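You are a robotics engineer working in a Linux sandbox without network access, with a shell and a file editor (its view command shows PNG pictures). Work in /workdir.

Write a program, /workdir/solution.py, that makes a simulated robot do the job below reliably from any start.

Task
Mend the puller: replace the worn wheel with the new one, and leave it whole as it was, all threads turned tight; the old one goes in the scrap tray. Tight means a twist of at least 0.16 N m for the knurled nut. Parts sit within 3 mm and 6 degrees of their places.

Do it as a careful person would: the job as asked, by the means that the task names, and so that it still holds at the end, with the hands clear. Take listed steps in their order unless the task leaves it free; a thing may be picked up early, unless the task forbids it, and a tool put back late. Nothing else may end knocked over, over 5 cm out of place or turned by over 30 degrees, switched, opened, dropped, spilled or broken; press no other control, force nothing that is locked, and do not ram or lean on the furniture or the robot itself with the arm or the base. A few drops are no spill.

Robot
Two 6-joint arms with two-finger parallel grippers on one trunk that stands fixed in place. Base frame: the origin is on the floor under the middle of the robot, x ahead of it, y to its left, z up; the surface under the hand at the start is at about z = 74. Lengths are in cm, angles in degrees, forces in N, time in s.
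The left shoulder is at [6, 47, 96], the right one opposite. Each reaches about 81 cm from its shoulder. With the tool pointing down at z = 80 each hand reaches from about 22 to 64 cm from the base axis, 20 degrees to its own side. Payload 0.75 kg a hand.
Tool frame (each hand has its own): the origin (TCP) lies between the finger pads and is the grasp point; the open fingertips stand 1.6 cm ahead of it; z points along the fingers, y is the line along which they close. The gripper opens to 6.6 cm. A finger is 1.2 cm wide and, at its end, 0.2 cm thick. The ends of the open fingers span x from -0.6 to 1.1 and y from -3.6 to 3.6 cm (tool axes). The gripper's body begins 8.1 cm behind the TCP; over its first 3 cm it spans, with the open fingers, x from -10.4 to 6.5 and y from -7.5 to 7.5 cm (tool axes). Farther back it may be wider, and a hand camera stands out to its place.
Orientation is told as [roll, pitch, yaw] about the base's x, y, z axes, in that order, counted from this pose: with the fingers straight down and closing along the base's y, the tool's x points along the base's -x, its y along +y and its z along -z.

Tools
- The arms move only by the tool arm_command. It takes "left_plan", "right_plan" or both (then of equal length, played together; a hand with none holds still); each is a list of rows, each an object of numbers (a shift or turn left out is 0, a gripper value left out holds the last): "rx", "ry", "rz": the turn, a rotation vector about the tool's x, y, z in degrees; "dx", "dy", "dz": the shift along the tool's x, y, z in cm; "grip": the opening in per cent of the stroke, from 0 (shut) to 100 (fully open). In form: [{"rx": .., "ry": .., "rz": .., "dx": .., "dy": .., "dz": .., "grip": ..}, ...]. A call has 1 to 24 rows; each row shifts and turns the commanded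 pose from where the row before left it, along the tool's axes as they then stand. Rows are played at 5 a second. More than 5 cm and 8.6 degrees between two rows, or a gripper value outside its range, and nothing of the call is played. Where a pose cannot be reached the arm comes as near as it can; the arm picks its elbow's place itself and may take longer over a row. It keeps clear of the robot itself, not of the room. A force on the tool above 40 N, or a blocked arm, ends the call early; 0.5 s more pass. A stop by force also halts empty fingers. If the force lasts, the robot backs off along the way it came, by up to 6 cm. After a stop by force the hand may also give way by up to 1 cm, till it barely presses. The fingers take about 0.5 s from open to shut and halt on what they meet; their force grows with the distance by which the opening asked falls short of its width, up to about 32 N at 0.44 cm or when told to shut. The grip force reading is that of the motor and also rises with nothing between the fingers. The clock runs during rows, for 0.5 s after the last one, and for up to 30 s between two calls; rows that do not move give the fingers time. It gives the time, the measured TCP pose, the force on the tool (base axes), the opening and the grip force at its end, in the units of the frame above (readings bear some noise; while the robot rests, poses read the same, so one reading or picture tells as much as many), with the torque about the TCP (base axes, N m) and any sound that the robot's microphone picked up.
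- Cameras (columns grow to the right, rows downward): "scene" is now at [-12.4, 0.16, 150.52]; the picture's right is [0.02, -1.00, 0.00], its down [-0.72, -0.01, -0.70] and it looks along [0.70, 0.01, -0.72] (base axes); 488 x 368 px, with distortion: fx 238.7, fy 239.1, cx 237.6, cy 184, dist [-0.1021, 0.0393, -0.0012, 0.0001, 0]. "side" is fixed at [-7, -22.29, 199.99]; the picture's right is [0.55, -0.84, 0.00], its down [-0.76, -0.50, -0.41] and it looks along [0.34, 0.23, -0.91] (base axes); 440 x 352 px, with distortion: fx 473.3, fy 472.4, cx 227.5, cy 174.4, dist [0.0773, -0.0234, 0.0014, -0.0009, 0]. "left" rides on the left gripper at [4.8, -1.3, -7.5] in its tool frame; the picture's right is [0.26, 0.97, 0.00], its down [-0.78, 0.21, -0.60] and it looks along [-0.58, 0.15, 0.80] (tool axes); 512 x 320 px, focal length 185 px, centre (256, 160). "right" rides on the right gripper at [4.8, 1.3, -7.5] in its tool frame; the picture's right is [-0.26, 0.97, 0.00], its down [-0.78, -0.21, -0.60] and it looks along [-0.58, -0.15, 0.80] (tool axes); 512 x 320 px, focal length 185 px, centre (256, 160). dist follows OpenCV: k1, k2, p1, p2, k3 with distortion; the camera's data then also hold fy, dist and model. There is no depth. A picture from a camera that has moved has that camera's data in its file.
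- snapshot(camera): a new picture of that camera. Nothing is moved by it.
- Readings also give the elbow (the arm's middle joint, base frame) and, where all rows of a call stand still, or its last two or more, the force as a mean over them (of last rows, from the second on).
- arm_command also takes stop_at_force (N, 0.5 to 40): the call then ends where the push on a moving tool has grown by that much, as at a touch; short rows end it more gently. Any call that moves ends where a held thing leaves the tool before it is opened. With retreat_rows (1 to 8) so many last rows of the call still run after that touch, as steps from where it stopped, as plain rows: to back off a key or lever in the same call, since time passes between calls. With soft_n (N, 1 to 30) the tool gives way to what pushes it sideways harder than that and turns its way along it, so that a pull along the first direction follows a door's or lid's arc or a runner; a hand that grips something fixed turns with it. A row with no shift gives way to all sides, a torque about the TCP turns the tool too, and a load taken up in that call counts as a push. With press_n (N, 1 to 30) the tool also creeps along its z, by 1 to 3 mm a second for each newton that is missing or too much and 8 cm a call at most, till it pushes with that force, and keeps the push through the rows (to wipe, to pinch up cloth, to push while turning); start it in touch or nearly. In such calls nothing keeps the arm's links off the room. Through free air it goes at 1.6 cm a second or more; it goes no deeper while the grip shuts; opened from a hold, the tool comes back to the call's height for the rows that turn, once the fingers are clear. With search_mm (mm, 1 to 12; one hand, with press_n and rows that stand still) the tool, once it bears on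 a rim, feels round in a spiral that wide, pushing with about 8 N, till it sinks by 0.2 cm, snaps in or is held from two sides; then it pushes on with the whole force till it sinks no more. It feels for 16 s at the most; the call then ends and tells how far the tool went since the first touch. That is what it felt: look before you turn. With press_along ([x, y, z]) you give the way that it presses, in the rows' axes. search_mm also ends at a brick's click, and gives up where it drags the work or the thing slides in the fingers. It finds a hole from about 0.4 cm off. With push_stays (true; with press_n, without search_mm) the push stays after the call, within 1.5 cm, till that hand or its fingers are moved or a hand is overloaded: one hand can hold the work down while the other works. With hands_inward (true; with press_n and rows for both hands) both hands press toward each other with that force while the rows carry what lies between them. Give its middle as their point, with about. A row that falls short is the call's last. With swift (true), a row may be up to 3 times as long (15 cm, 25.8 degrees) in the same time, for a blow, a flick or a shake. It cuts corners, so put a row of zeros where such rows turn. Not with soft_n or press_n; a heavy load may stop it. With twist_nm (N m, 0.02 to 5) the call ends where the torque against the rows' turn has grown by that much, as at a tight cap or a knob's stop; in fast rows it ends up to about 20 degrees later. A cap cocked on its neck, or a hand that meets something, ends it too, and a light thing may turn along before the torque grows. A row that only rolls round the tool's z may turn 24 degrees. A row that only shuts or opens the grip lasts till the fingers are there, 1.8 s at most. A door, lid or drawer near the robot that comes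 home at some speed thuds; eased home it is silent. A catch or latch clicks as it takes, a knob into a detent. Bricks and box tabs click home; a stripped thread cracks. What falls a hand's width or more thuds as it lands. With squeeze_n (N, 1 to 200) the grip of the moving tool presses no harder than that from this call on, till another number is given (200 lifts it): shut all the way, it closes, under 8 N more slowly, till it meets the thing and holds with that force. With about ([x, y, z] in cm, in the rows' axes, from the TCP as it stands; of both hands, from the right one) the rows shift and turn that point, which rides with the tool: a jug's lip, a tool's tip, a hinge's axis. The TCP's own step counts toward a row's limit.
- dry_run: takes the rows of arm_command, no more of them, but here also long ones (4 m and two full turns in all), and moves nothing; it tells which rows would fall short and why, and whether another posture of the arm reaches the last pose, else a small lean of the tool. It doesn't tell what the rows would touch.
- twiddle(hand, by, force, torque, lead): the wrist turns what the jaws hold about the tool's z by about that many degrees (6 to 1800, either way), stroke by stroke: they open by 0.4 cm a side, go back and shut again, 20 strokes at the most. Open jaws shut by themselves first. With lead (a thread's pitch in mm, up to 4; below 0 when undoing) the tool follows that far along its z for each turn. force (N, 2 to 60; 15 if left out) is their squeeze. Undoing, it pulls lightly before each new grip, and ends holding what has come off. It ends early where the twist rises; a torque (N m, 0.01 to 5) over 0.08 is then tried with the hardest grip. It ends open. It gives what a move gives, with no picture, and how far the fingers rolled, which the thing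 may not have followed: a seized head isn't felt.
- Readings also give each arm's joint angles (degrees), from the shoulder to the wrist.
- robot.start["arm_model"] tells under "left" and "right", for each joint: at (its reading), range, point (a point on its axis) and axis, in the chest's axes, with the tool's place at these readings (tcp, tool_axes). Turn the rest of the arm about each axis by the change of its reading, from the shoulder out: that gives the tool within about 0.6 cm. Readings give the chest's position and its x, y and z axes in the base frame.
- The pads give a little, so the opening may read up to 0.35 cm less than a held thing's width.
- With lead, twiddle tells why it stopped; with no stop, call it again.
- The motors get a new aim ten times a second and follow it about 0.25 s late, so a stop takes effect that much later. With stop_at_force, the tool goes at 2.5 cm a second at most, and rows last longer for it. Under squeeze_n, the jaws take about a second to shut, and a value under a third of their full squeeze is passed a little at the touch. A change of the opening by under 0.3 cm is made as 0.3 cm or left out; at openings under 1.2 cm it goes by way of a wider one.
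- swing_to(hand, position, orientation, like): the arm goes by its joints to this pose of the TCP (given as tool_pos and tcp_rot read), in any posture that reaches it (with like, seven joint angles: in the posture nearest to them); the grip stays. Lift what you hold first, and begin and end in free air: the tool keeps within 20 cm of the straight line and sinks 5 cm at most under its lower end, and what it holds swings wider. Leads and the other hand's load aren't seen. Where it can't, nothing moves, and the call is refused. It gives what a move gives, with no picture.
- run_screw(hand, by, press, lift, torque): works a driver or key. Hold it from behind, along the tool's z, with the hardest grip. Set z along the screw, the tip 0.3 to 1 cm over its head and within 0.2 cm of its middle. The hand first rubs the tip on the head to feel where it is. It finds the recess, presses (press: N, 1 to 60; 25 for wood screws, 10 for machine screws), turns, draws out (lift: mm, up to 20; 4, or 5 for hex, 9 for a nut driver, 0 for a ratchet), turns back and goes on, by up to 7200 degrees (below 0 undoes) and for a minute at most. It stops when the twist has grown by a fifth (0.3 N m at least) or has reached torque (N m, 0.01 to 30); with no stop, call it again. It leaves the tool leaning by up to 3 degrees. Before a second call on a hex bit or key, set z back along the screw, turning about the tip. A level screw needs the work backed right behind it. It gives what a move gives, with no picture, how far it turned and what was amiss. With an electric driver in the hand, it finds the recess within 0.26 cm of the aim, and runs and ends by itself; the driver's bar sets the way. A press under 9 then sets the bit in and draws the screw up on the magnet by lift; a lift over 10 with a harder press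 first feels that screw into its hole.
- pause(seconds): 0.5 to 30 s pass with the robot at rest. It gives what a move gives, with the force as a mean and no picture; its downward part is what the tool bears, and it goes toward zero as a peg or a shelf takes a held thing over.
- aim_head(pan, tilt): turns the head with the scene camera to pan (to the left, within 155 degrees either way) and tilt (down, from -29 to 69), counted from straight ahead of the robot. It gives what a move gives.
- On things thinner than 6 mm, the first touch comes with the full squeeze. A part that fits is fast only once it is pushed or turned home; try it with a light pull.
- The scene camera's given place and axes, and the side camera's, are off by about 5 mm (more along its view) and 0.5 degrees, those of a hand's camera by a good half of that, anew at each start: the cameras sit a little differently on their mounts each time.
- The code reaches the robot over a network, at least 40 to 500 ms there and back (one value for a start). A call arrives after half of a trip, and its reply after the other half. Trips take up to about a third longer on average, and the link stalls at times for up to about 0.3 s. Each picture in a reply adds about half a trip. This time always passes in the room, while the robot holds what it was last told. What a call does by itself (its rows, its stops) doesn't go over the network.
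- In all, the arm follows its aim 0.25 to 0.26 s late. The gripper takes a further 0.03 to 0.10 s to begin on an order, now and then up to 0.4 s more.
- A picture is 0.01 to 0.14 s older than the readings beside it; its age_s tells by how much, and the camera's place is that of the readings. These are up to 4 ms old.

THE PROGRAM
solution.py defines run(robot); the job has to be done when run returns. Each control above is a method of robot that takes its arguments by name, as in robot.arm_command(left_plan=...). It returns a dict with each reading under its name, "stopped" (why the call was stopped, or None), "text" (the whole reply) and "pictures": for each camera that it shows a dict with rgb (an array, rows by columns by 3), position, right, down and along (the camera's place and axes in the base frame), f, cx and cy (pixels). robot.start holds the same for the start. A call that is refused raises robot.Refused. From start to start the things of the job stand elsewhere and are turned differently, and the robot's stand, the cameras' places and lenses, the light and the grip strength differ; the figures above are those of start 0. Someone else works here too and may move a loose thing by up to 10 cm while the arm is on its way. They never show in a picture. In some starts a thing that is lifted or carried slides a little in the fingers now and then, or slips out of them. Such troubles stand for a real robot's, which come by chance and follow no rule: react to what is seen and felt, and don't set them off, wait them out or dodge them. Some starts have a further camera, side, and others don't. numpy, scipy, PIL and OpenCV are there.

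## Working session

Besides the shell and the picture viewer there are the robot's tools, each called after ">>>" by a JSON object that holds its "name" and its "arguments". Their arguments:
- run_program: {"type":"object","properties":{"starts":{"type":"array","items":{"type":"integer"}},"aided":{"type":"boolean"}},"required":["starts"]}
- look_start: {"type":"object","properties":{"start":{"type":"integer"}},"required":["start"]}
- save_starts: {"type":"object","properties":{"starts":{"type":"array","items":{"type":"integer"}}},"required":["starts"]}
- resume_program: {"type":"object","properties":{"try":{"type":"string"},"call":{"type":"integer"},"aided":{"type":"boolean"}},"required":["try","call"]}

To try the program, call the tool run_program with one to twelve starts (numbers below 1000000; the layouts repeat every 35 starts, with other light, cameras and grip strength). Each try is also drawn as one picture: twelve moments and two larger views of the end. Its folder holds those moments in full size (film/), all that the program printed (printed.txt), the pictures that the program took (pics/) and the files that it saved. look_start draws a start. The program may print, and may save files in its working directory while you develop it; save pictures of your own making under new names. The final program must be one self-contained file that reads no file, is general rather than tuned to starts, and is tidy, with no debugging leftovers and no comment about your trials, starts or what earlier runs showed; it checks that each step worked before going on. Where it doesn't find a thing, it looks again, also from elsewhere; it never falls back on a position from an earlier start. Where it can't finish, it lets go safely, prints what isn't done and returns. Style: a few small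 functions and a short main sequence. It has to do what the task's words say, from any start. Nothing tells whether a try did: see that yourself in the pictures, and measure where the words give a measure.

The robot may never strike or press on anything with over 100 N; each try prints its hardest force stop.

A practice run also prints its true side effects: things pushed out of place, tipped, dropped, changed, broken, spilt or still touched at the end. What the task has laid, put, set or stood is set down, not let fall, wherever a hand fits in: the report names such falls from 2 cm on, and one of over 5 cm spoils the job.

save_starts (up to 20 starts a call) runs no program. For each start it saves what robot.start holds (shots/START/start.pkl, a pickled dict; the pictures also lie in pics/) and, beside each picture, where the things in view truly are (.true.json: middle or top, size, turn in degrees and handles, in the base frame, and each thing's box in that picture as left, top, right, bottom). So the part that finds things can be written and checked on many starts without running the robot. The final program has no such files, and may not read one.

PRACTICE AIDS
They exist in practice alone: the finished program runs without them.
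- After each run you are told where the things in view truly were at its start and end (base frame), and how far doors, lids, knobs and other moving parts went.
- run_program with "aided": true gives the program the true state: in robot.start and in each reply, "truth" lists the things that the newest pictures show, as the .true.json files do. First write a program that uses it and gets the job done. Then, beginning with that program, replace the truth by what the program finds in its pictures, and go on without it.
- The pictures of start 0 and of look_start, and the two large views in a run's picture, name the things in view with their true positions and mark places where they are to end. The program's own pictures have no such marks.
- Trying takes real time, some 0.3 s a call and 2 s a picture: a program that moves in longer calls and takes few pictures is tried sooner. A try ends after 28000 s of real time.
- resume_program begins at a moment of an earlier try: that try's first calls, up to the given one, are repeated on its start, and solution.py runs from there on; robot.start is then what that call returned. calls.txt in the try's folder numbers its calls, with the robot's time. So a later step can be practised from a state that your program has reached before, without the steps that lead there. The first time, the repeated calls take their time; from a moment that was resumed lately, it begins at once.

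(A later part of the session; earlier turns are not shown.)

```bash
cd /workdir; cat mk.sh; ls; ls dev; wc -l dev/main.py; sed -n 1,400p dev/main.py
```

```text
cd /workdir; cat dev/main.py dev/tail.py $1 > solution.py; python3 -m py_compile solution.py
__pycache__
all.txt
dev
lg.sh
mk.sh
mont.py
pics
runs
shots
sm.py
solution.py
start0
truth.py
v
arm.py
ba0.py
ba1.py
ba2.py
base0.py
cam.py
e1.py
e10.py
e2.py
e3.py
e4.py
e5.py
e6.py
e7.py
e8.py
e9.py
ed.py
finger.pkl
fingerfit.py
fingerfit2.py
main.py
off.py
parts.py
t1.py
t10.py
t11.py
t12.py
t13.py
t14.py
t2.py
t3.py
t4.py
t5.py
t6.py
t7.py
t8.py
t9.py
tail.py
vis.py
x1.py
1127 dev/main.py
"""Mend the puller: take its stack apart, scrap the worn wheel, rebuild it with the new one, tighten the nut.

Lengths are in cm and angles in degrees. Poses are 4 x 4 matrices in the base frame.
"""
from collections import namedtuple

import cv2
import numpy as np
from numpy.linalg import inv, norm
from scipy import ndimage
from scipy.spatial.transform import Rotation

# ---------------------------------------------------------------- the things and the hand

TABLE = 74.0
UP = np.array([0.0, 0.0, 1.0])
DOWN = np.diag([-1.0, 1.0, -1.0])

# Colours, as ranges of log(red / green), log(blue / green) and log(green) counted from the bench's wood.
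WOOD_TONE = (0.2, -0.32, 5.08)
COLOURS = {
    'wood': ((-0.09, 0.11), (-0.13, 0.11), (-0.55, 0.3)),
    'plate': ((-0.5, -0.17), (0.28, 0.7), (-1.1, -0.1)),
    'yellow': ((-0.3, -0.03), (-2.0, -0.12), (0.0, 1.0)),
    'red': ((0.5, 1.6), (-0.05, 0.5), (-2.0, -0.3)),
    'orange': ((0.08, 0.9), (-2.0, -0.1), (-0.9, 0.3)),
    'brown': ((0.08, 0.4), (-0.3, 0.12), (-1.4, -0.15)),
    'brass': ((-0.15, 0.3), (-1.5, -0.14), (-1.2, 0.5)),
    'steel': ((-0.3, 0.0), (0.08, 0.45), (-0.9, 0.8)),
    'graphite': ((-0.25, 0.08), (0.02, 0.4), (-2.2, -0.4)),
    'dark': ((-1.0, 1.0), (-1.0, 1.0), (-3.0, -0.5)),
    'black': ((-0.4, 0.5), (-0.3, 0.5), (-3.0, -1.0)),
}
# Changes of RGB across an edge whose two sides are known.
ONTO_PLATE, ONTO_LABEL, ONTO_HUB, ANY = (-90, -48, 13), (145, 118, -58), (0, 90, 160), (0, 0, 0)

# body: (from, to, radius); rings: (height, radius, change); face: (radius, colour) on the top.
Shape = namedtuple('Shape', 'height body rings face')
HUB_RINGS = [(2.2, 1.87, ONTO_HUB), (2.25, 1.15, ANY)]
WHEEL = Shape(2.2, (0.12, 2.1, 2.77), HUB_RINGS, [(2.35, 'orange'), (1.5, 'steel'), (0.4, 'dark')])
SHAPES = {
    'new wheel': WHEEL,
    'wheel': WHEEL,
    'worn wheel': Shape(2.2, (0.1, 2.06, 2.74), HUB_RINGS, [(2.35, 'brown'), (1.5, 'steel'), (0.4, 'dark')]),
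    'sleeve': Shape(2.4, (0.14, 2.31, 1.57), [(2.4, 1.14, ANY)], [(1.35, 'brass'), (0.5, 'dark')]),
    'pulley': Shape(2.1, (0.1, 2.08, 2.21), [], [(1.85, 'graphite'), (1.35, 'graphite'), (0.4, 'dark')]),
    'nut': Shape(2.0, (0.68, 1.95, 1.81), [(2.0, 0.61, ANY)], [(1.4, 'steel'), (1.0, 'steel'), (0.2, 'dark')]),
}
SEATS = [3.4, 5.6, 8.0, 10.2, 12.3]
SHAFT = [(0.8, 1.0, 3.28), (1.0, 3.4, 2.0), (3.4, 11.91, 0.98), (11.91, 13.8, 0.6)]
TIP, THREAD_START, PITCH = 14.05, 13.4, 0.175
TRAY_FLOOR = 0.4
TRAVEL = TABLE + 19.5

STROKE, REACH = 6.59, 59.6
GENTLE, FIRM = 9, 200
SWEEP, TIGHT = 310, 0.3
PAD, WRIST = np.array([0.0, 0.0, 1.0]), np.array([0.0, 0.0, -20.0])
# The hand as balls (x, y, z, radius) in the tool frame, with the room that it sweeps when it is drawn back.
HAND = np.array([(x, s * y, z, r) for s in (-1, 1) for x, y, z, r in (
    (0.2, 3.6, 1.2, 0.6), (0, 4.3, -1.2, 1.4), (0, 5, -4.5, 2.6), (0, 5, -9.5, 3.6), (0, 5, -14, 3.2), (0, 5, -18, 3))]
    + [(0, 0, -9.5, 3.6), (-7.5, 0, -11.5, 3.8), (4.8, 0, -8.5, 2.3), (4.8, 0, -15, 2.3), (0, 0, -20, 4.5)])
TRUNK = np.array([(13.5, y, TABLE + 14) for y in range(-60, 61, 2)])


class Setback(Exception):
    """A step went wrong, and may be tried again."""


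class Stuck(Exception):
    """The job cannot go on."""


# ---------------------------------------------------------------- geometry

def turn(degrees):
    return Rotation.from_rotvec(np.asarray(degrees, float), degrees=True).as_matrix()


def rotvec(T):
    return Rotation.from_matrix(T[:3, :3]).as_rotvec(degrees=True)


def axes_of(columns):
    return Rotation.from_matrix(np.array(columns, float).T).as_matrix()


def tool_axes(roll_pitch_yaw):
    return Rotation.from_euler('xyz', roll_pitch_yaw, degrees=True).as_matrix() @ DOWN


def frame(place=(0, 0, 0), axes=np.eye(3)):
    T = np.eye(4)
    T[:3, :3], T[:3, 3] = axes, place
    return T


def apply(T, points):
    return np.asarray(points, float) @ T[:3, :3].T + T[:3, 3]


def nudged(T, x):
    return T @ frame(x[:3], turn(x[3:6]))


def raised(T, by):
    return frame(by * UP) @ T


def backed(T, by):
    return T @ frame(-by * UP)


def rolled(T, by):
    return T @ frame(axes=turn(by * UP))


def way(A, B):
    """The shift and the turn from pose A to pose B, in base axes."""
    return np.r_[B[:3, 3] - A[:3, 3], rotvec(B @ inv(A))]


def ring(radius, z, n=12):
    a = np.arange(n) * 2 * np.pi / n
    return np.c_[radius * np.cos(a), radius * np.sin(a), np.full(n, z)]


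def square(half, z, n=5):
    s = np.linspace(-half, half, n, endpoint=False)
    side = np.c_[s, np.full(n, -half), np.full(n, z)]
    return np.vstack([side @ turn(a * UP).T for a in (0, 90, 180, 270)])


def grid(middle, reach, step):
    s = np.arange(-reach, reach + step / 2, step)
    x, y = np.meshgrid(s, s, indexing='ij')
    return np.stack([x, y, 0 * x], -1) + middle


# ---------------------------------------------------------------- pictures

class Picture:
    def __init__(self, data):
        self.rgb = np.asarray(data['rgb'], np.float32)
        self.pose = frame(data['position'], axes_of([data['right'], data['down'], data['along']]))
        self.focus = np.array([data['f'], data.get('fy', data['f'])])
        self.centre = np.array([data['cx'], data['cy']]) - 0.5
        self.dist = data.get('dist')
        self.hidden = np.ones(self.rgb.shape[:2], np.uint8)
        self.hidden[2:-2, 2:-2] = 0
        red, green, blue = np.log(self.rgb + 12).transpose(2, 0, 1)
        tones, wood = np.dstack([red - green, blue - green, green]), WOOD_TONE
        uv = self.project(apply(inv(self.pose), grid((42, 0, TABLE), 32, 0.5)[28:100]))
        samples = self.pick(tones, uv[self.shows(uv)])
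        for width in (1.8, 1.4, 1, 1):
            near = samples[(abs(samples - wood) < width * np.array([0.08, 0.07, 0.4])).all(-1)]
            wood = np.median(near, 0) if len(near) > 100 else wood
        self.tones = tones - wood

    def project(self, points):
        """The pixels of points given in the camera's frame."""
        xy = points[..., :2] / np.maximum(points[..., 2:], 0.3)
        if self.dist is not None:
            k1, k2, p1, p2, k3 = self.dist
            x, y = np.clip(xy[..., 0], -2, 2), np.clip(xy[..., 1], -2, 2)
            r2 = x * x + y * y
            k = 1 + k1 * r2 + k2 * r2 ** 2 + k3 * r2 ** 3
            xy = np.stack([x * k + 2 * p1 * x * y + p2 * (r2 + 2 * x * x),
                           y * k + p1 * (r2 + 2 * y * y) + 2 * p2 * x * y], -1)
        return self.centre + self.focus * xy

    @staticmethod
    def sample(image, uv):
        return cv2.remap(image, uv.astype(np.float32), None, cv2.INTER_LINEAR, borderMode=cv2.BORDER_REPLICATE)

    @staticmethod
    def pick(image, uv):
        x, y = np.moveaxis(np.clip(np.rint(uv), 0, (image.shape[1] - 1, image.shape[0] - 1)).astype(int), -1, 0)
        return image[y, x]

    def shows(self, uv):
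        return self.pick(self.hidden, uv) == 0

    def hide(self, points):
        hull = cv2.convexHull(np.rint(np.clip(self.project(points), -3000, 3000)).astype(np.int32))
        cv2.fillConvexPoly(self.hidden, hull, 1)
        cv2.polylines(self.hidden, [hull], True, 1, 4)

    def has(self, colours, points):
        """For points in the base frame: where the picture shows one of these colours, and where it shows anything."""
        uv = self.project(apply(inv(self.pose), points))
        low, high = np.array([COLOURS[name] for name in colours.split()]).transpose(2, 0, 1)
        tones, seen = self.pick(self.tones, uv)[..., None, :], self.shows(uv)
        return ((tones > low) & (tones < high)).all(-1).any(-1) & seen, seen

    def share(self, colours, points):
        hits, seen = self.has(colours, points)
        return (hits.mean(-1) + 0.03) / (seen.mean(-1) + 0.1)


def match(picture, swatches, places, yaws=(0,)):
    """The pose, among these places and yaws, where a thing's coloured swatches fit best, and how well (0 to 1)."""
    places, best = places.reshape(-1, 1, 3), (None, -1)
    for yaw in yaws:
        axes = turn(yaw * UP)
        shares = [picture.share(colour, places + points @ axes.T) for colour, points in swatches]
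        score = np.exp(np.log(np.maximum(shares, 0.02)).mean(0))
        if score.max() > best[1]:
            near = norm(places[:, 0] - places[score.argmax(), 0], axis=1) < 1.5
            best = frame(places[near & (score > 0.93 * score.max()), 0].mean(0), axes), score.max()
    return best


PULLER_SWATCHES = [('plate', np.array([(x, y, 0.8) for x in (-3.5, -1, 1.5, 4) for y in (-5, -4.2, 4.2, 5)])),
                   ('yellow', np.array([(-4.5, y, 0.8) for y in np.linspace(-2.7, 2.7, 7)])),
                   ('wood', square(7.3, 0)), ('black', ring(0.8, 9.9, 6))]
TRAY_SWATCHES = [('red', np.vstack([square(4, TRAY_FLOOR), square(1.5, TRAY_FLOOR, 2)])),
                 ('red', square(5.3, 2.6, 8)), ('wood', square(7.2, 1.5, 8))]


def part_swatches(name):
    shape = SHAPES[name]
    ground = [('wood red plate', ring(shape.body[2] + 1.5, 1))]
    return [(colour, ring(r, shape.height)) for r, colour in shape.face] + ground


# ---------------------------------------------------------------- edge models: rows of point, direction, change

def segment(a, b, n, change=ANY, trim=0.06):
    a, b = np.array(a, float), np.array(b, float)
    points = a + (b - a) * np.linspace(trim, 1 - trim, n)[:, None]
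    return np.c_[points, np.tile((b - a) / norm(b - a), (n, 1)), np.tile(change, (n, 1))]


def circle(z, radius, change=ANY):
    points = ring(radius, z, int(20 + 10 * radius))
    return np.c_[points, np.cross(UP, points) / radius, np.tile(change, (len(points), 1))]


def flanks(z0, z1, radius, eye):
    towards, aside = np.arctan2(eye[1], eye[0]), np.arccos(radius / max(norm(eye[:2]), radius))
    feet = [radius * np.array([np.cos(a), np.sin(a), 0]) for a in (towards - aside, towards + aside)]
    return np.vstack([segment(foot + z0 * UP, foot + z1 * UP, 5, trim=0.15) for foot in feet])


def in_sight(edges, eye, cylinders, slack=0.03):
    """The edges that none of these upright cylinders hides from the eye."""
    points, ray = edges[:, :3], eye - edges[:, :3] + 1e-9
    nearest = -(points[:, :2] * ray[:, :2]).sum(1) / (ray[:, :2] ** 2).sum(1)
    hidden = np.zeros(len(points), bool)
    for z0, z1, radius in cylinders:
        ends = np.sort(np.c_[z0 + slack - points[:, 2], z1 - slack - points[:, 2]] / ray[:, 2:], axis=1)
        low, high = np.maximum(ends[:, 0], 0), np.minimum(ends[:, 1], 1)
        closest = points[:, :2] + np.clip(nearest, low, high)[:, None] * ray[:, :2]
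        hidden |= (high > low) & (norm(closest, axis=1) < radius - slack)
    return edges[~hidden]


def part_edges(name, eye, z=0.0):
    z0, z1, radius = SHAPES[name].body
    edges = [circle(z + z0, radius), circle(z + z1, radius), flanks(z + z0, z + z1, radius, eye)]
    edges += [circle(z + height, r, change) for height, r, change in SHAPES[name].rings]
    return in_sight(np.vstack(edges), eye, [(z + z0, z + z1, radius)])


def plate_edges(eye):
    edges, corners = [], np.array([(-6, -6), (6, -6), (6, 6), (-6, 6)])
    for a, b in zip(corners, np.roll(corners, -1, 0)):
        z = 0 if (a + b) @ eye[:2] > 72 else 0.8
        edges.append(segment((*a, z), (*b, z), 24, ONTO_PLATE))
    label = np.array([(-5.14, -3.17, 0.8), (-3.89, -3.17, 0.8), (-3.89, 3.17, 0.8), (-5.14, 3.17, 0.8)])
    for a, b, n in zip(label, np.roll(label, -1, 0), (3, 14, 3, 14)):
        edges.append(segment(a, b, n, ONTO_LABEL, 0.8 / n))
    return np.vstack(edges)


def puller_edges(stack, eye):
    solid = SHAFT + [np.add(SHAPES[name].body, (z, z, 0)) for name, z in zip(stack, SEATS)]
    edges = [circle(1.0, 3.28)] + [part_edges(name, eye, z) for name, z in zip(stack, SEATS)]
    if 'nut' not in stack:
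        edges += [circle(11.91, 0.98), circle(TIP, 0.5), flanks(12.3, 13.8, 0.6, eye)]
    return np.vstack([in_sight(plate_edges(eye), eye, solid, -0.15), in_sight(np.vstack(edges), eye, solid)])


def finger_edges(width):
    edges = []
    for s in (-1, 1):
        near, far = (np.array([x, s * (width / 2 + 0.073), 1.82]) for x in (0.8, -0.255))
        change = np.full(3, -60.0 * s)
        edges += [segment(near + (0.436, 0.76 * s, -2), near, 12, change, 0.1), segment(near, far, 5, change, 0.2),
                  segment(far, far + (-1.208, 0.288 * s, -4), 14, change, 0.1)]
    return np.vstack(edges)


def finger_hulls(width):
    tip = ((0.8, 0.07, 1.82), (-0.26, 0.07, 1.82), (-2.2, 0.4, -5), (2, 2.2, -3.8), (2, 0.3, -5), (0, 3, -5))
    root = ((2.6, 0.8, -3.9), (2.6, 3.2, -3.9), (2.6, 3.2, -6), (-2.5, 0.4, -5), (-2.5, 0.4, -7.5), (2.6, 0.4, -6),
            (2, 0.5, -3.4))
    return [[(x, s * (width / 2 + y), z) for x, y, z in hull] for s in (-1, 1) for hull in (tip, root)]


# ---------------------------------------------------------------- fitting edge models to pictures

def traced(picture, T, edges):
    uv = picture.project(apply(T, edges[:, :3]))
    along = picture.project(apply(T, edges[:, :3] + 0.01 * edges[:, 3:6])) - uv
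    along /= np.maximum(norm(along, axis=1), 1e-9)[:, None]
    return uv, along, np.c_[along[:, 1], -along[:, 0]]


def contrast(gradient, changes):
    size = norm(changes, axis=-1)
    signed = (gradient * changes).sum(-1) / np.maximum(size, 1)
    return np.where(size > 0, np.maximum(signed, 0), norm(gradient, axis=-1))


def coarse_offsets(picture, T, edges, reach):
    """How far each edge has to go when the whole model is shifted and scaled onto the picture."""
    uv, _, across = traced(picture, T, edges)
    soft, best = cv2.GaussianBlur(picture.rgb, (0, 0), 1.5), (-1, uv)
    for scale in (0.92, 0.96, 1.0, 1.04, 1.08):
        at = uv.mean(0) + scale * (uv - uv.mean(0)) + grid(0, reach, 1.5)[..., :2].reshape(-1, 1, 2)
        gradient = (picture.sample(soft, at + 1.5 * across) - picture.sample(soft, at - 1.5 * across)) / 3
        score = (np.sqrt(np.minimum(contrast(gradient, edges[:, 6:]), 15)) * picture.shows(at)).sum(1)
        if score.max() > best[0]:
            best = score.max(), at[score.argmax()]
    return ((best[1] - uv) * across).sum(1), 0.3 * picture.shows(best[1])


def fine_offsets(picture, T, edges, reach):
    """How far each edge lies from the nearest strong edge of the picture, and the weight of that."""
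    uv, along, across = traced(picture, T, edges)
    steps = np.arange(-reach - 1.5, reach + 1.6, 0.5)
    at = uv[:, None] + across[:, None] * steps[:, None]
    profile = sum(picture.sample(picture.rgb, at + k * along[:, None]) for k in (-1, 0, 1)) / 3
    g = contrast(2 * ndimage.gaussian_filter1d(profile, 1.3, axis=1, order=1), edges[:, None, 6:])
    peak = (g[:, 1:-1] >= g[:, :-2]) & (g[:, 1:-1] > g[:, 2:]) & (abs(steps[1:-1]) <= reach)
    i, k = np.arange(len(g)), np.argmax(peak * g[:, 1:-1] * np.exp(-0.5 * (steps[1:-1] / reach) ** 2), axis=1)
    a, b, c = g[i, k], g[i, k + 1], g[i, k + 2]
    offset = np.clip(steps[k + 1] + 0.25 * (a - c) / np.minimum(a - 2 * b + c, -1e-6), -reach - 1, reach + 1)
    return offset, np.clip((b - 3) / 10, 0, 1) * peak[i, k] * picture.shows(uv)


def fit(picture, placed, model, doubt, search=0, x=0):
    """Find the correction x, of covariance doubt, with which placed(x) lays the model's edges on the picture.

    Gives x, its new covariance and the share of the edges in view that were met.
    """
    x, hold = x + np.zeros(len(doubt)), inv(doubt)
    for reach in [0] * bool(search) + [5, 3.5, 2.5, 1.5, 1.5]:
        T = placed(x)
        edges = model(inv(T)[:3, 3])
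        if len(edges) < 20:
            return x, doubt, 0.0
        uv, _, across = traced(picture, T, edges)
        offset, weight = fine_offsets(picture, T, edges, reach) if reach else coarse_offsets(picture, T, edges, search)
        moved = np.array([picture.project(apply(placed(x + 0.01 * e), edges[:, :3])) for e in np.eye(len(x))])
        J, step = ((moved - uv) * across).sum(-1).T / 0.01, np.zeros(len(x))
        for _ in range(5):
            miss = offset - J @ step
            w = weight / (1 + (miss / (0.35 * (reach or 100))) ** 2) ** 2 / 0.8 ** 2
            H = J.T @ (J * w[:, None]) + hold
            step = np.linalg.solve(H, J.T @ (w * offset) - hold @ x)
        x = x + step
    return x, inv(H), ((weight > 0.2) & (abs(miss) < 1)).sum() / max(picture.shows(uv).sum(), min(0.5 * len(uv), 70))


def fit_puller(picture, placed, stack, doubt, search):
    """As fit, for the puller; where that fits poorly, it begins again with the plate alone, from other guesses."""
    def plate(eye):
        edges = puller_edges(stack, eye)
        return edges[edges[:, 2] < 0.9]
    best = fit(picture, placed, lambda eye: puller_edges(stack, eye), doubt, search)
    for guess in np.linspace(0, 1.2, 8)[:, None] * np.random.default_rng(0).multivariate_normal(0 * doubt[0], doubt, 8):
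        if best[2] > 0.82:
            break
        x, _, _ = fit(picture, placed, plate, doubt, search + 8, guess)
        best = max(best, fit(picture, placed, lambda eye: puller_edges(stack, eye), doubt, 8, x), key=lambda f: f[2])
    return best


def fit_part(picture, name, pose, spreads, reach):
    """A part's pose in a picture, from a guess that is off by about these spreads, and the share of edges met."""
    def placed(x):
        return inv(picture.pose) @ nudged(pose, x) @ np.diag([1 + x[6] / 100] * 2 + [1, 1])
    doubt = np.diag(np.square([*spreads, 0.01, 1.5]))
    search = reach * picture.focus[0] / norm(way(picture.pose, pose)[:3])
    x, _, share = fit(picture, placed, lambda eye: part_edges(name, eye), doubt, search)
    return nudged(pose, x), share


# ---------------------------------------------------------------- an arm

class Arm:
    """An arm whose true pose is its read pose plus errors (joint offsets, a shift) learnt from its camera."""

    PLAY = np.array([0.12, 0.52, 0.36, 0.12, 0.18, 0.12])
    DOUBT = np.diag(np.square([1.5, 1, 1.5, 2, 2, 4, 1.5, 1.5, 0.7]))

    def __init__(self, robot, side):
```

```bash
cd /workdir; sed -n 400,800p dev/main.py
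```

```text
    def __init__(self, robot, side):
        self.robot, self.side, self.sign = robot, side, 1 if side == 'left' else -1
        model = robot.start['arm_model'][side]
        chest = frame(robot.start['chest position'], np.array(robot.start['chest axes']).T)
        self.used = [i for i, axis in enumerate(model['axis']) if norm(axis) > 0.5]
        self.q0 = np.array(model['at'])[self.used]
        self.points = apply(chest, np.array(model['point'])[self.used])
        self.axes = np.array(model['axis'])[self.used] @ chest[:3, :3].T
        self.axes /= norm(self.axes, axis=1)[:, None]
        self.home = chest @ frame(model['tcp'], axes_of(model['tool_axes']))
        self.shoulder = self.points[1]
        s = self.sign
        self.mount = frame((4.83, -1.275 * s, -7.44), axes_of(
            [(0.256 * s, 0.9667, 0), (-0.7759, 0.2054 * s, -0.5966), (-0.5767, 0.1528 * s, 0.8026)]))
        self.error, self.doubt = np.zeros(9), self.DOUBT
        self.slack, self.calibrated = np.zeros(6), False
        self.held, self.load, self.lean, self.troubles = None, None, 0, []
        self.note(robot.start)
        self.q_seen = self.q

    def forward(self, q):
        T, points, axes = np.eye(4), [], []
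        for point, axis, R in zip(self.points, self.axes, turn(self.axes * (q - self.q0)[:, None])):
            points.append(apply(T, point))
            axes.append(T[:3, :3] @ axis)
            T = T @ frame(point - R @ point, R)
        T = T @ self.home
        return T, np.c_[np.radians(np.cross(axes, T[:3, 3] - np.array(points))), axes].T

    def solve(self, goal, q):
        for _ in range(20):
            T, J = self.forward(q)
            miss = way(T, goal)
            if abs(miss).max() < 2e-3:
                break
            q = q + np.clip(np.linalg.solve(J.T @ J + 1e-5 * np.eye(6), J.T @ miss), -10, 10)
        return q

    def note(self, reply):
        def read(what):
            return np.array(reply[f'{self.side}_{what}'])
        self.q = self.solve(frame(read('tool_pos'), tool_axes(read('tcp_rot'))), read('joint angles')[self.used])
        self.width, self.force, self.torque = float(read('width')), read('ft_force'), read('torque')

    def roll_angle(self, q):
        """How far the last joint has turned the hand about the tool's z."""
        return q[5] * np.sign(self.axes[5] @ self.home[:3, 2])

    def pose(self, change=0):
        error = self.error + change
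        return frame(error[6:]) @ self.forward(self.q + error[:6])[0]

    def aimed(self, place, lean=0, swing=0):
        """The tool at a place, its fingers leaning away from the shoulder and its camera on the near side."""
        dx, dy = place[:2] - self.shoulder[:2]
        return frame(place, tool_axes([0, -lean, np.degrees(np.arctan2(dy, dx)) + swing]))

    def span(self, pose):
        return norm(apply(pose, WRIST) - self.shoulder)

    def within_reach(self, pose):
        """The pose, leaned as far as is needed to bring the wrist within the arm's reach."""
        axis = np.cross(apply(pose, WRIST) - pose[:3, 3], self.shoulder - pose[:3, 3])
        poses = (frame(pose[:3, 3], turn(a * axis / norm(axis)) @ pose[:3, :3]) for a in np.arange(0, 40, 0.5))
        return next((T for T in poses if self.span(T) < REACH + 0.2), pose)

    def send(self, rows, **options):
        """Play rows; tells whether all were played."""
        for k in range(0, len(rows), 24):
            reply = self.robot.arm_command(**{self.side + '_plan': rows[k:k + 24]}, **options)
            self.note(reply)
            if self.held and self.width < 2 * SHAPES[self.held].body[2] - 0.8:
                name, self.held = self.held, None
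                raise Setback(f'the {name} slipped out of the fingers')
            if reply['stopped'] or 'out of reach' in reply['text']:
                self.slack = np.zeros(6)
                return False
        return True

    def move(self, *goals, step=2.5, **options):
        """Go straight through these poses, aiming each joint beyond its goal by what its friction holds back."""
        start, q, slack, rows = self.pose(), self.q, self.slack, []
        last = self.forward(q + slack)[0]
        for goal in map(self.within_reach, goals):
            leg = way(start, goal)
            n = int(max(np.ceil(norm(leg[:3]) / step), np.ceil(norm(leg[3:]) / 6), 1))
            for f in np.arange(1, n + 1) / n:
                via = frame(start[:3, 3] + f * leg[:3] - self.error[6:], turn(f * leg[3:]) @ start[:3, :3])
                change = self.solve(via, q + self.error[:6]) - self.error[:6] - q
                slack = np.clip(slack + 10 * self.PLAY * change, -self.PLAY, self.PLAY)
                q = q + change
                aim = self.forward(q + slack)[0]
                row, last = inv(last) @ aim, aim
                parts = int(max(np.ceil(norm(row[:3, 3]) / 4.8), np.ceil(norm(rotvec(row)) / 8.4), 1))
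                numbers = np.r_[row[:3, 3], rotvec(row)] / parts
                rows += [dict(zip(('dx', 'dy', 'dz', 'rx', 'ry', 'rz'), numbers.tolist()))] * parts
            start = goal
        before = self.q
        if not self.send(rows + [{'dx': 0.0}], **options):
            return False
        self.slack = np.where(abs(self.q - before) > 0.25, slack, np.clip(q + slack - self.q, -self.PLAY, self.PLAY))
        return True

    def go(self, *goals, **options):
        if not self.move(*goals, **options):
            raise Setback(f'the {self.side} arm was held up on its way')

    def settle(self, goal):
        """Go slowly to a pose, and aim again while the soft joints leave the hand too far off it."""
        for _ in range(3):
            self.go(goal, step=0.5)
            if abs(way(self.pose(), goal)[:3]).max() < 0.28:
                break

    def travel(self, goal):
        """Go to a pose by way of a height that clears the shaft."""
        ends = [raised(T, max(TRAVEL - T[2, 3], 0)) for T in (self.pose(), goal)]
        if abs(self.solve(goal, self.q)[5]) > 170:
            ends.insert(1, rolled(ends[0], -self.roll_angle(self.q)))
        self.go(*ends, goal, step=3.5)

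    def rest(self):
        here = self.pose()
        self.go(raised(here, max(TRAVEL - here[2, 3], 0)), self.aimed(here[:3, 3] * (1, 1, 0) + (0, 0, TABLE + 27), 35),
                self.aimed(np.array([28, 33 * self.sign, TABLE + 36]), 25), step=4)

    def grip(self, opening, squeeze=FIRM):
        self.send([{'grip': min(100 * opening / STROKE, 100.0)}, {'dx': 0.0}], squeeze_n=squeeze)

    def roll_to(self, angle, step=23.0, **options):
        """Turn the hand about its own axis, following the thread; tells whether it got there."""
        by = angle - self.roll_angle(self.q)
        n = int(abs(by) / step) + 1
        return self.send([{'rz': by / n, 'dz': PITCH * by / 360 / n}] * n + [{'dx': 0.0}], **options)

    def push(self, force, rows, roll=0):
        """Creep along the fingers, or back with a force below 0, up to that force."""
        self.send([{'rz': roll / rows}] * rows, press_n=abs(force), press_along=[0, 0, 1 if force > 0 else -1])
        self.slack = np.zeros(6)

    def snapshot(self):
        picture = Picture(self.robot.snapshot(camera=self.side)['pictures'][self.side])
        picture.pose = self.pose() @ self.mount
        return picture

    def look(self):
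        """A picture with the fingers and the load masked; measures on the way how the load sits in the hand."""
        picture, hulls = self.snapshot(), finger_hulls(self.width)
        if self.held:
            kept, share = fit_part(picture, self.held, self.pose() @ self.load, (0.15, 0.15, 0.05, 1, 1), 0.5)
            slid, better = fit_part(picture, self.held, self.pose() @ self.load, (0.4, 0.4, 0.4, 6, 6), 1.2)
            if max(share, better) > 0.55:
                self.load = inv(self.pose()) @ (slid if better > share + 0.035 else kept)
            z0, z1, radius = SHAPES[self.held].body
            hulls.append(apply(self.load, np.vstack([ring(radius + 0.1, z, 24) for z in (z0, z1)])))
        for hull in hulls:
            picture.hide(apply(inv(self.mount), hull))
        return picture

    def find_camera(self):
        """Measure from the open fingers' edges where the camera sits on the hand."""
        def placed(x):
            return inv(self.mount) @ frame(x)
        x, _, share = fit(self.snapshot(), placed, lambda eye: finger_edges(self.width), 0.4 ** 2 * np.eye(3), 18)
        if share > 0.8:
            self.mount = inv(placed(x))
        return share > 0.8

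    def sight(self, bench, search=8):
        """Correct the arm's errors from a picture of the puller; gives the picture, or None if it did not fit."""
        picture = self.look()
        doubt = self.doubt + np.diag(np.square(np.r_[0.06 + 0.02 * abs(self.q - self.q_seen), [0.04] * 3]))
        x, doubt, share = fit_puller(picture, lambda x: inv(self.pose(x) @ self.mount) @ bench.puller,
                                     bench.stack, doubt, search)
        if share < 0.7:
            self.doubt = self.doubt + 0.1 * self.DOUBT
            return None
        self.error, self.doubt, self.q_seen = self.error + x, doubt, self.q
        picture.pose = self.pose() @ self.mount
        return picture


# ---------------------------------------------------------------- the bench

class Bench:
    """Where everything is: the puller and its stack, the tray, the loose parts, the free wood and the obstacles."""

    def __init__(self, robot):
        self.robot, self.loose, self.working, self.nut_height = robot, {}, None, SEATS[4]
        self.arms = [Arm(robot, 'left'), Arm(robot, 'right')]
        self.stack = ['worn wheel', 'sleeve', 'wheel', 'pulley', 'nut']
        for picture in self.views():
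            if self.survey(picture):
                return
        raise Stuck('the puller, the tray or the new wheel is not to be seen')

    def snapshot(self):
        return Picture(self.robot.snapshot(camera='scene')['pictures']['scene'])

    def views(self):
        yield self.snapshot()
        for pan, tilt in ((0, 55), (25, 52), (-25, 52)):
            self.robot.aim_head(pan=pan, tilt=tilt)
            yield self.snapshot()

    def survey(self, picture):
        area = grid((45, 0, TABLE), 54, 1)[25:85]
        rough, _ = match(picture, PULLER_SWATCHES, area, range(-90, 91, 15))
        yaws = rotvec(rough)[2] + np.arange(-12, 13, 2)
        rough, score = match(picture, PULLER_SWATCHES, grid(rough[:3, 3], 2, 0.25), yaws)
        x, _, _ = fit(picture, lambda x: inv(picture.pose) @ nudged(rough, x), plate_edges,
                      np.diag(np.square([0.5, 0.5, 0.01, 0.01, 0.01, 5])))
        self.puller = nudged(rough, x)
        self.axis = self.puller[:3, 3]
        self.tray = self.spot_tray(picture, self.axis, 36)
        spare = self.spot_part(picture, 'new wheel', self.axis, 36)
        if score < 0.5 or self.tray is None or spare is None:
            return False
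        self.loose['new wheel'] = spare
        near_side = (picture.pose[:3, 3] - self.axis) * (1, 1, 0)
        treads = [self.axis + 2.7 * near_side / norm(near_side) + ring(0.4, SEATS[k] + 1) for k in (0, 2)]
        if np.argmax(picture.share('brown', np.array(treads))) == 1:
            self.stack[0], self.stack[2] = self.stack[2], self.stack[0]
        self.chart(picture)
        return True

    @staticmethod
    def spot_tray(picture, near, reach):
        rough, _ = match(picture, TRAY_SWATCHES, grid(near, reach, 1), range(0, 90, 15))
        pose, score = match(picture, TRAY_SWATCHES, grid(rough[:3, 3], 2, 0.25), range(0, 90, 5))
        return pose if score > 0.5 else None

    def spot_part(self, picture, name, near, reach, rejected=()):
        """Where a loose part stands by its colours, or None."""
        places = grid((*near[:2], TABLE), reach, 0.4).reshape(-1, 3)
        taken = [place for other, place in self.loose.items() if other != name] + [self.axis, *rejected]
        places = places[norm(places[:, None] - taken, axis=2).min(1) > 3.5]
        pose, score = match(picture, part_swatches(name), places) if len(places) else (None, 0)
        return pose[:3, 3] if score > 0.35 else None

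    def chart(self, picture):
        """Map the free wood; whatever else covers the bench and is not known counts as a tall obstacle."""
        cells = grid(self.axis, 45, 0.5)
        wood = ndimage.binary_opening(ndimage.binary_closing(picture.has('wood', cells)[0]), iterations=2)
        patches, _ = ndimage.label(wood)
        sizes = np.bincount(patches[wood])
        bench, large = patches == sizes.argmax(), wood & (sizes[patches] > 200)
        for corners in (apply(self.puller, np.vstack([square(7.2, 0), ring(3, TIP + 1)])),
                        apply(self.tray, np.vstack([square(7.2, 0), square(7.2, 3)])),
                        self.loose['new wheel'] + np.vstack([ring(4, 0), ring(4, 2.2)])):
            picture.hide(apply(inv(picture.pose), corners))
        seen = picture.has('wood', cells)[1] & (cells[..., 0] > 24)
        depth, side, _ = apply(inv(self.puller), cells).transpose(2, 0, 1)
        on_top = (depth > depth[bench].min() + 2) & (side > side[large].min() + 3) & (side < side[large].max() - 3)
        other = ndimage.binary_opening(seen & on_top & ~wood, iterations=2)
        inside = 0.5 * ndimage.distance_transform_edt(other)
        self.tall = np.vstack([cells[(inside > a) & (inside <= a + 0.5)][::3] + z * UP for a, z in ((0, 5), (1, 18))])
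        room = 0.5 * ndimage.distance_transform_edt(bench)[::3, ::3]
        self.spots, self.room = cells[::3, ::3][room > 3.4], room[room > 3.4]

    def in_tray(self, place):
        return abs(apply(inv(self.tray), place)[:2]).max() < 4.5

    def ground(self, place):
        """The point of the bench, the tray's floor or the puller's plate that lies under a place."""
        on_plate = abs(apply(inv(self.puller), place)[:2]).max() < 5.5
        return np.r_[place[:2], TABLE + 0.8 * on_plate + TRAY_FLOOR * self.in_tray(place)]

    def seat(self, level):
        return self.axis + SEATS[level] * UP

    def columns(self, but, shaft):
        """The obstacles as upright columns (x, y, top, radius), without one part, and maybe without the shaft."""
        groups = [(self.tall, 0.3), (TRUNK, 3), (apply(self.puller, square(5.5, 0.8, 8)), 0.5),
                  (apply(self.tray, square(5.8, 3, 10)), 0.3)]
        groups += [([place + 2.4 * UP], SHAPES[name].body[2]) for name, place in self.loose.items() if name != but]
        groups += [([self.axis + (TIP + 0.3) * UP], 2.8)] * shaft
        return np.vstack([np.c_[points, np.full(len(points), radius)] for points, radius in groups])


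# ---------------------------------------------------------------- choosing an arm and a grasp

Plan = namedtuple('Plan', 'cost arm lean swing foot end')


def grasp_pose(arm, foot, lean, swing):
    """The hand round a part that stands on foot, with the fingertips half a centimetre over that."""
    axes, a = arm.aimed(foot, lean, swing)[:3, :3], np.radians(lean)
    return frame(foot + (0.5 + 0.82 * np.cos(a) + 0.6 * np.sin(a)) * UP - axes @ PAD, axes)


def strain(arm, pose, columns):
    """A cost for a pose that stretches the arm, straightens its wrist, is near an obstacle or has failed before."""
    if arm.span(pose) > REACH:
        return 1000
    wrist, span = apply(pose, WRIST) - arm.shoulder, arm.span(raised(pose, max(TRAVEL - pose[2, 3], 0)))
    pitch = np.arcsin(wrist[2] / norm(wrist)) - np.arccos(norm(wrist) / 60.6)
    forearm = np.r_[np.cos(pitch) * wrist[:2] / norm(wrist[:2]), np.sin(pitch)]
    bend = np.degrees(np.arccos(forearm @ pose[:3, 2]))
    balls = np.vstack([np.c_[apply(pose, HAND[:, :3]), HAND[:, 3]], np.r_[arm.shoulder + wrist - 9 * forearm, 5.5]])
    aside = np.maximum(norm(balls[:, None, :2] - columns[:, :2], axis=2) - columns[:, 3], 0)
    gaps = np.hypot(aside, np.maximum(balls[:, None, 2] - columns[:, 2], 0)).min(1) - balls[:, 3]
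    crowding = (2 * np.maximum(np.minimum(0.7 * balls[:, 3], 2.5) - gaps, 0) ** 2 + 30 * np.maximum(-gaps, 0)).sum()
    failures = sum(norm(way(T, pose)[:3]) < 15 and norm(way(T, pose)[3:]) < 20 for T in arm.troubles)
    return 0.4 * max(span - 56, 0) ** 2 + 0.03 * max(35 - bend, 0) ** 2 + crowding + 3 * failures ** 3


def best_grasp(arm, bench, name, feet, lean):
    """The cheapest (cost, swing, foot, pose) for a part at one of these feet, which come with costs of their own."""
    on_shaft = norm(feet[0][0][:2] - bench.axis[:2]) < 1
    columns, options = bench.columns(name, not on_shaft), []
    for foot, extra in feet:
        for swing in range(-90, 91, 15) if len(feet) == 1 else (-40, 0, 40):
            pose = grasp_pose(arm, foot, lean, swing)
            palm_on_tip = on_shaft and apply(inv(pose), bench.axis + TIP * UP)[2] < -7.1
            cost = extra + strain(arm, pose, columns) + (swing / 45) ** 2 + 1000 * palm_on_tip
            options.append((cost, swing, foot, pose))
    return min(options, key=lambda option: option[0])


def nut_hand(bench):
    """The nut is turned by the nearer arm, with the least lean that its reach allows."""
    arm, foot = min(bench.arms, key=lambda arm: norm(arm.shoulder - bench.axis)), bench.axis + THREAD_START * UP
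    return arm, next((lean for lean in range(15) if arm.span(grasp_pose(arm, foot, lean, 0)) < REACH), 15)


def plan(bench, name, source, targets, hands):
    """Among these (arm, lean), the one that serves best at both ends of a part's way; None if none does."""
    plans = []
    for arm, lean in hands:
        cost, swing = best_grasp(arm, bench, name, [(source, 0)], lean)[:2] if source is not None else (0, 0)
        if cost < 500:
            more, _, foot, end = best_grasp(arm, bench, name, targets, lean)
            cost += more + 3 * (arm is not bench.working) + (lean / 20) ** 2
            plans.append(Plan(cost, arm, lean, swing, foot, end))
    return min((option for option in plans if option.cost < 500), key=lambda option: option.cost, default=None)


def parking(bench, name):
    """Free spots on the bench, each with a cost: near the puller, with wood all round, apart from other parts."""
    others = [place for other, place in bench.loose.items() if other != name] + [bench.axis]
    apart = norm(bench.spots[:, None] - others, axis=2).min(1)
    away = norm(bench.spots - bench.axis, axis=1)
    cost = 0.2 * away + 1.5 * np.maximum(5.5 - bench.room, 0) ** 2 + np.maximum(9 - apart, 0) ** 2
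    if name == 'nut':
        cost += np.maximum(norm((bench.spots - nut_hand(bench)[0].shoulder)[:, :2], axis=1) - 52, 0) ** 2
    good = np.flatnonzero((apart > 6) & (away < 27))
    if len(good) < 2:
        raise Stuck(f'there is no room to lay the {name} down')
    return [(bench.spots[k], cost[k]) for k in good[np.argsort(cost[good])][:100:2]]


# ---------------------------------------------------------------- handling

def viewpoints(arm, place):
    """Poses from which the hand's camera sees a place from several sides."""
    lean = np.clip(3 * (norm((place - arm.shoulder)[:2]) - 57), 12, 35)
    for more, swing in ((0, 0), (3, 35), (3, -35), (8, 15), (8, -15), (15, 0)):
        yield arm.aimed(place + 8 * UP, lean + more, swing) @ frame((3, 0, -15.5))


def call_up(arm, bench):
    """Make this the working arm; the first time, it finds its camera and its errors from views of the puller."""
    if bench.working is not arm:
        (bench.working or bench.arms[arm.sign > 0]).rest()
        bench.working = arm
    if arm.calibrated:
        return
    camera_found, views = False, 0
    for pose in viewpoints(arm, bench.axis):
        arm.travel(pose)
        camera_found = camera_found or arm.find_camera()
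        views += bool(camera_found and arm.sight(bench, 14 if views else 33))
        if views == 3:
            break
    if not views:
        raise Stuck(f'the {arm.side} hand does not see the puller')
    arm.calibrated = True


def stand_off(pose):
    """The hand drawn back along its fingers till it clears the shaft."""
    return backed(pose, np.clip((TRAVEL - 2 - pose[2, 3]) / -pose[2, 2], 3, 16))


def carrying(arm, foot, planned):
    """The hand's pose, near the planned one, that holds the load upright on this foot."""
    axes = planned[:3, :3] @ arm.load[:3, :3]
    return frame(foot, turn(np.degrees(np.cross(axes[:, 2], UP))) @ axes) @ inv(arm.load)


def height_on_shaft(picture, bench, name, guess):
    """How high the foot of a part on the shaft is, or None if the picture does not show it there."""
    pose, share = fit_part(picture, name, frame(bench.axis + guess * UP), (0.06, 0.06, 0.5, 1, 1), 0.7)
    return pose[2, 3] - TABLE if share > 0.5 else None


def check_seated(arm, bench):
    """Draw the open hand back and see that the stack's top part sits in its place."""
    name, seat = bench.stack[-1], SEATS[len(bench.stack) - 1]
    arm.go(stand_off(arm.pose()), stand_off(arm.pose()) @ frame((2.5, 0, 0)), step=1.5)
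```

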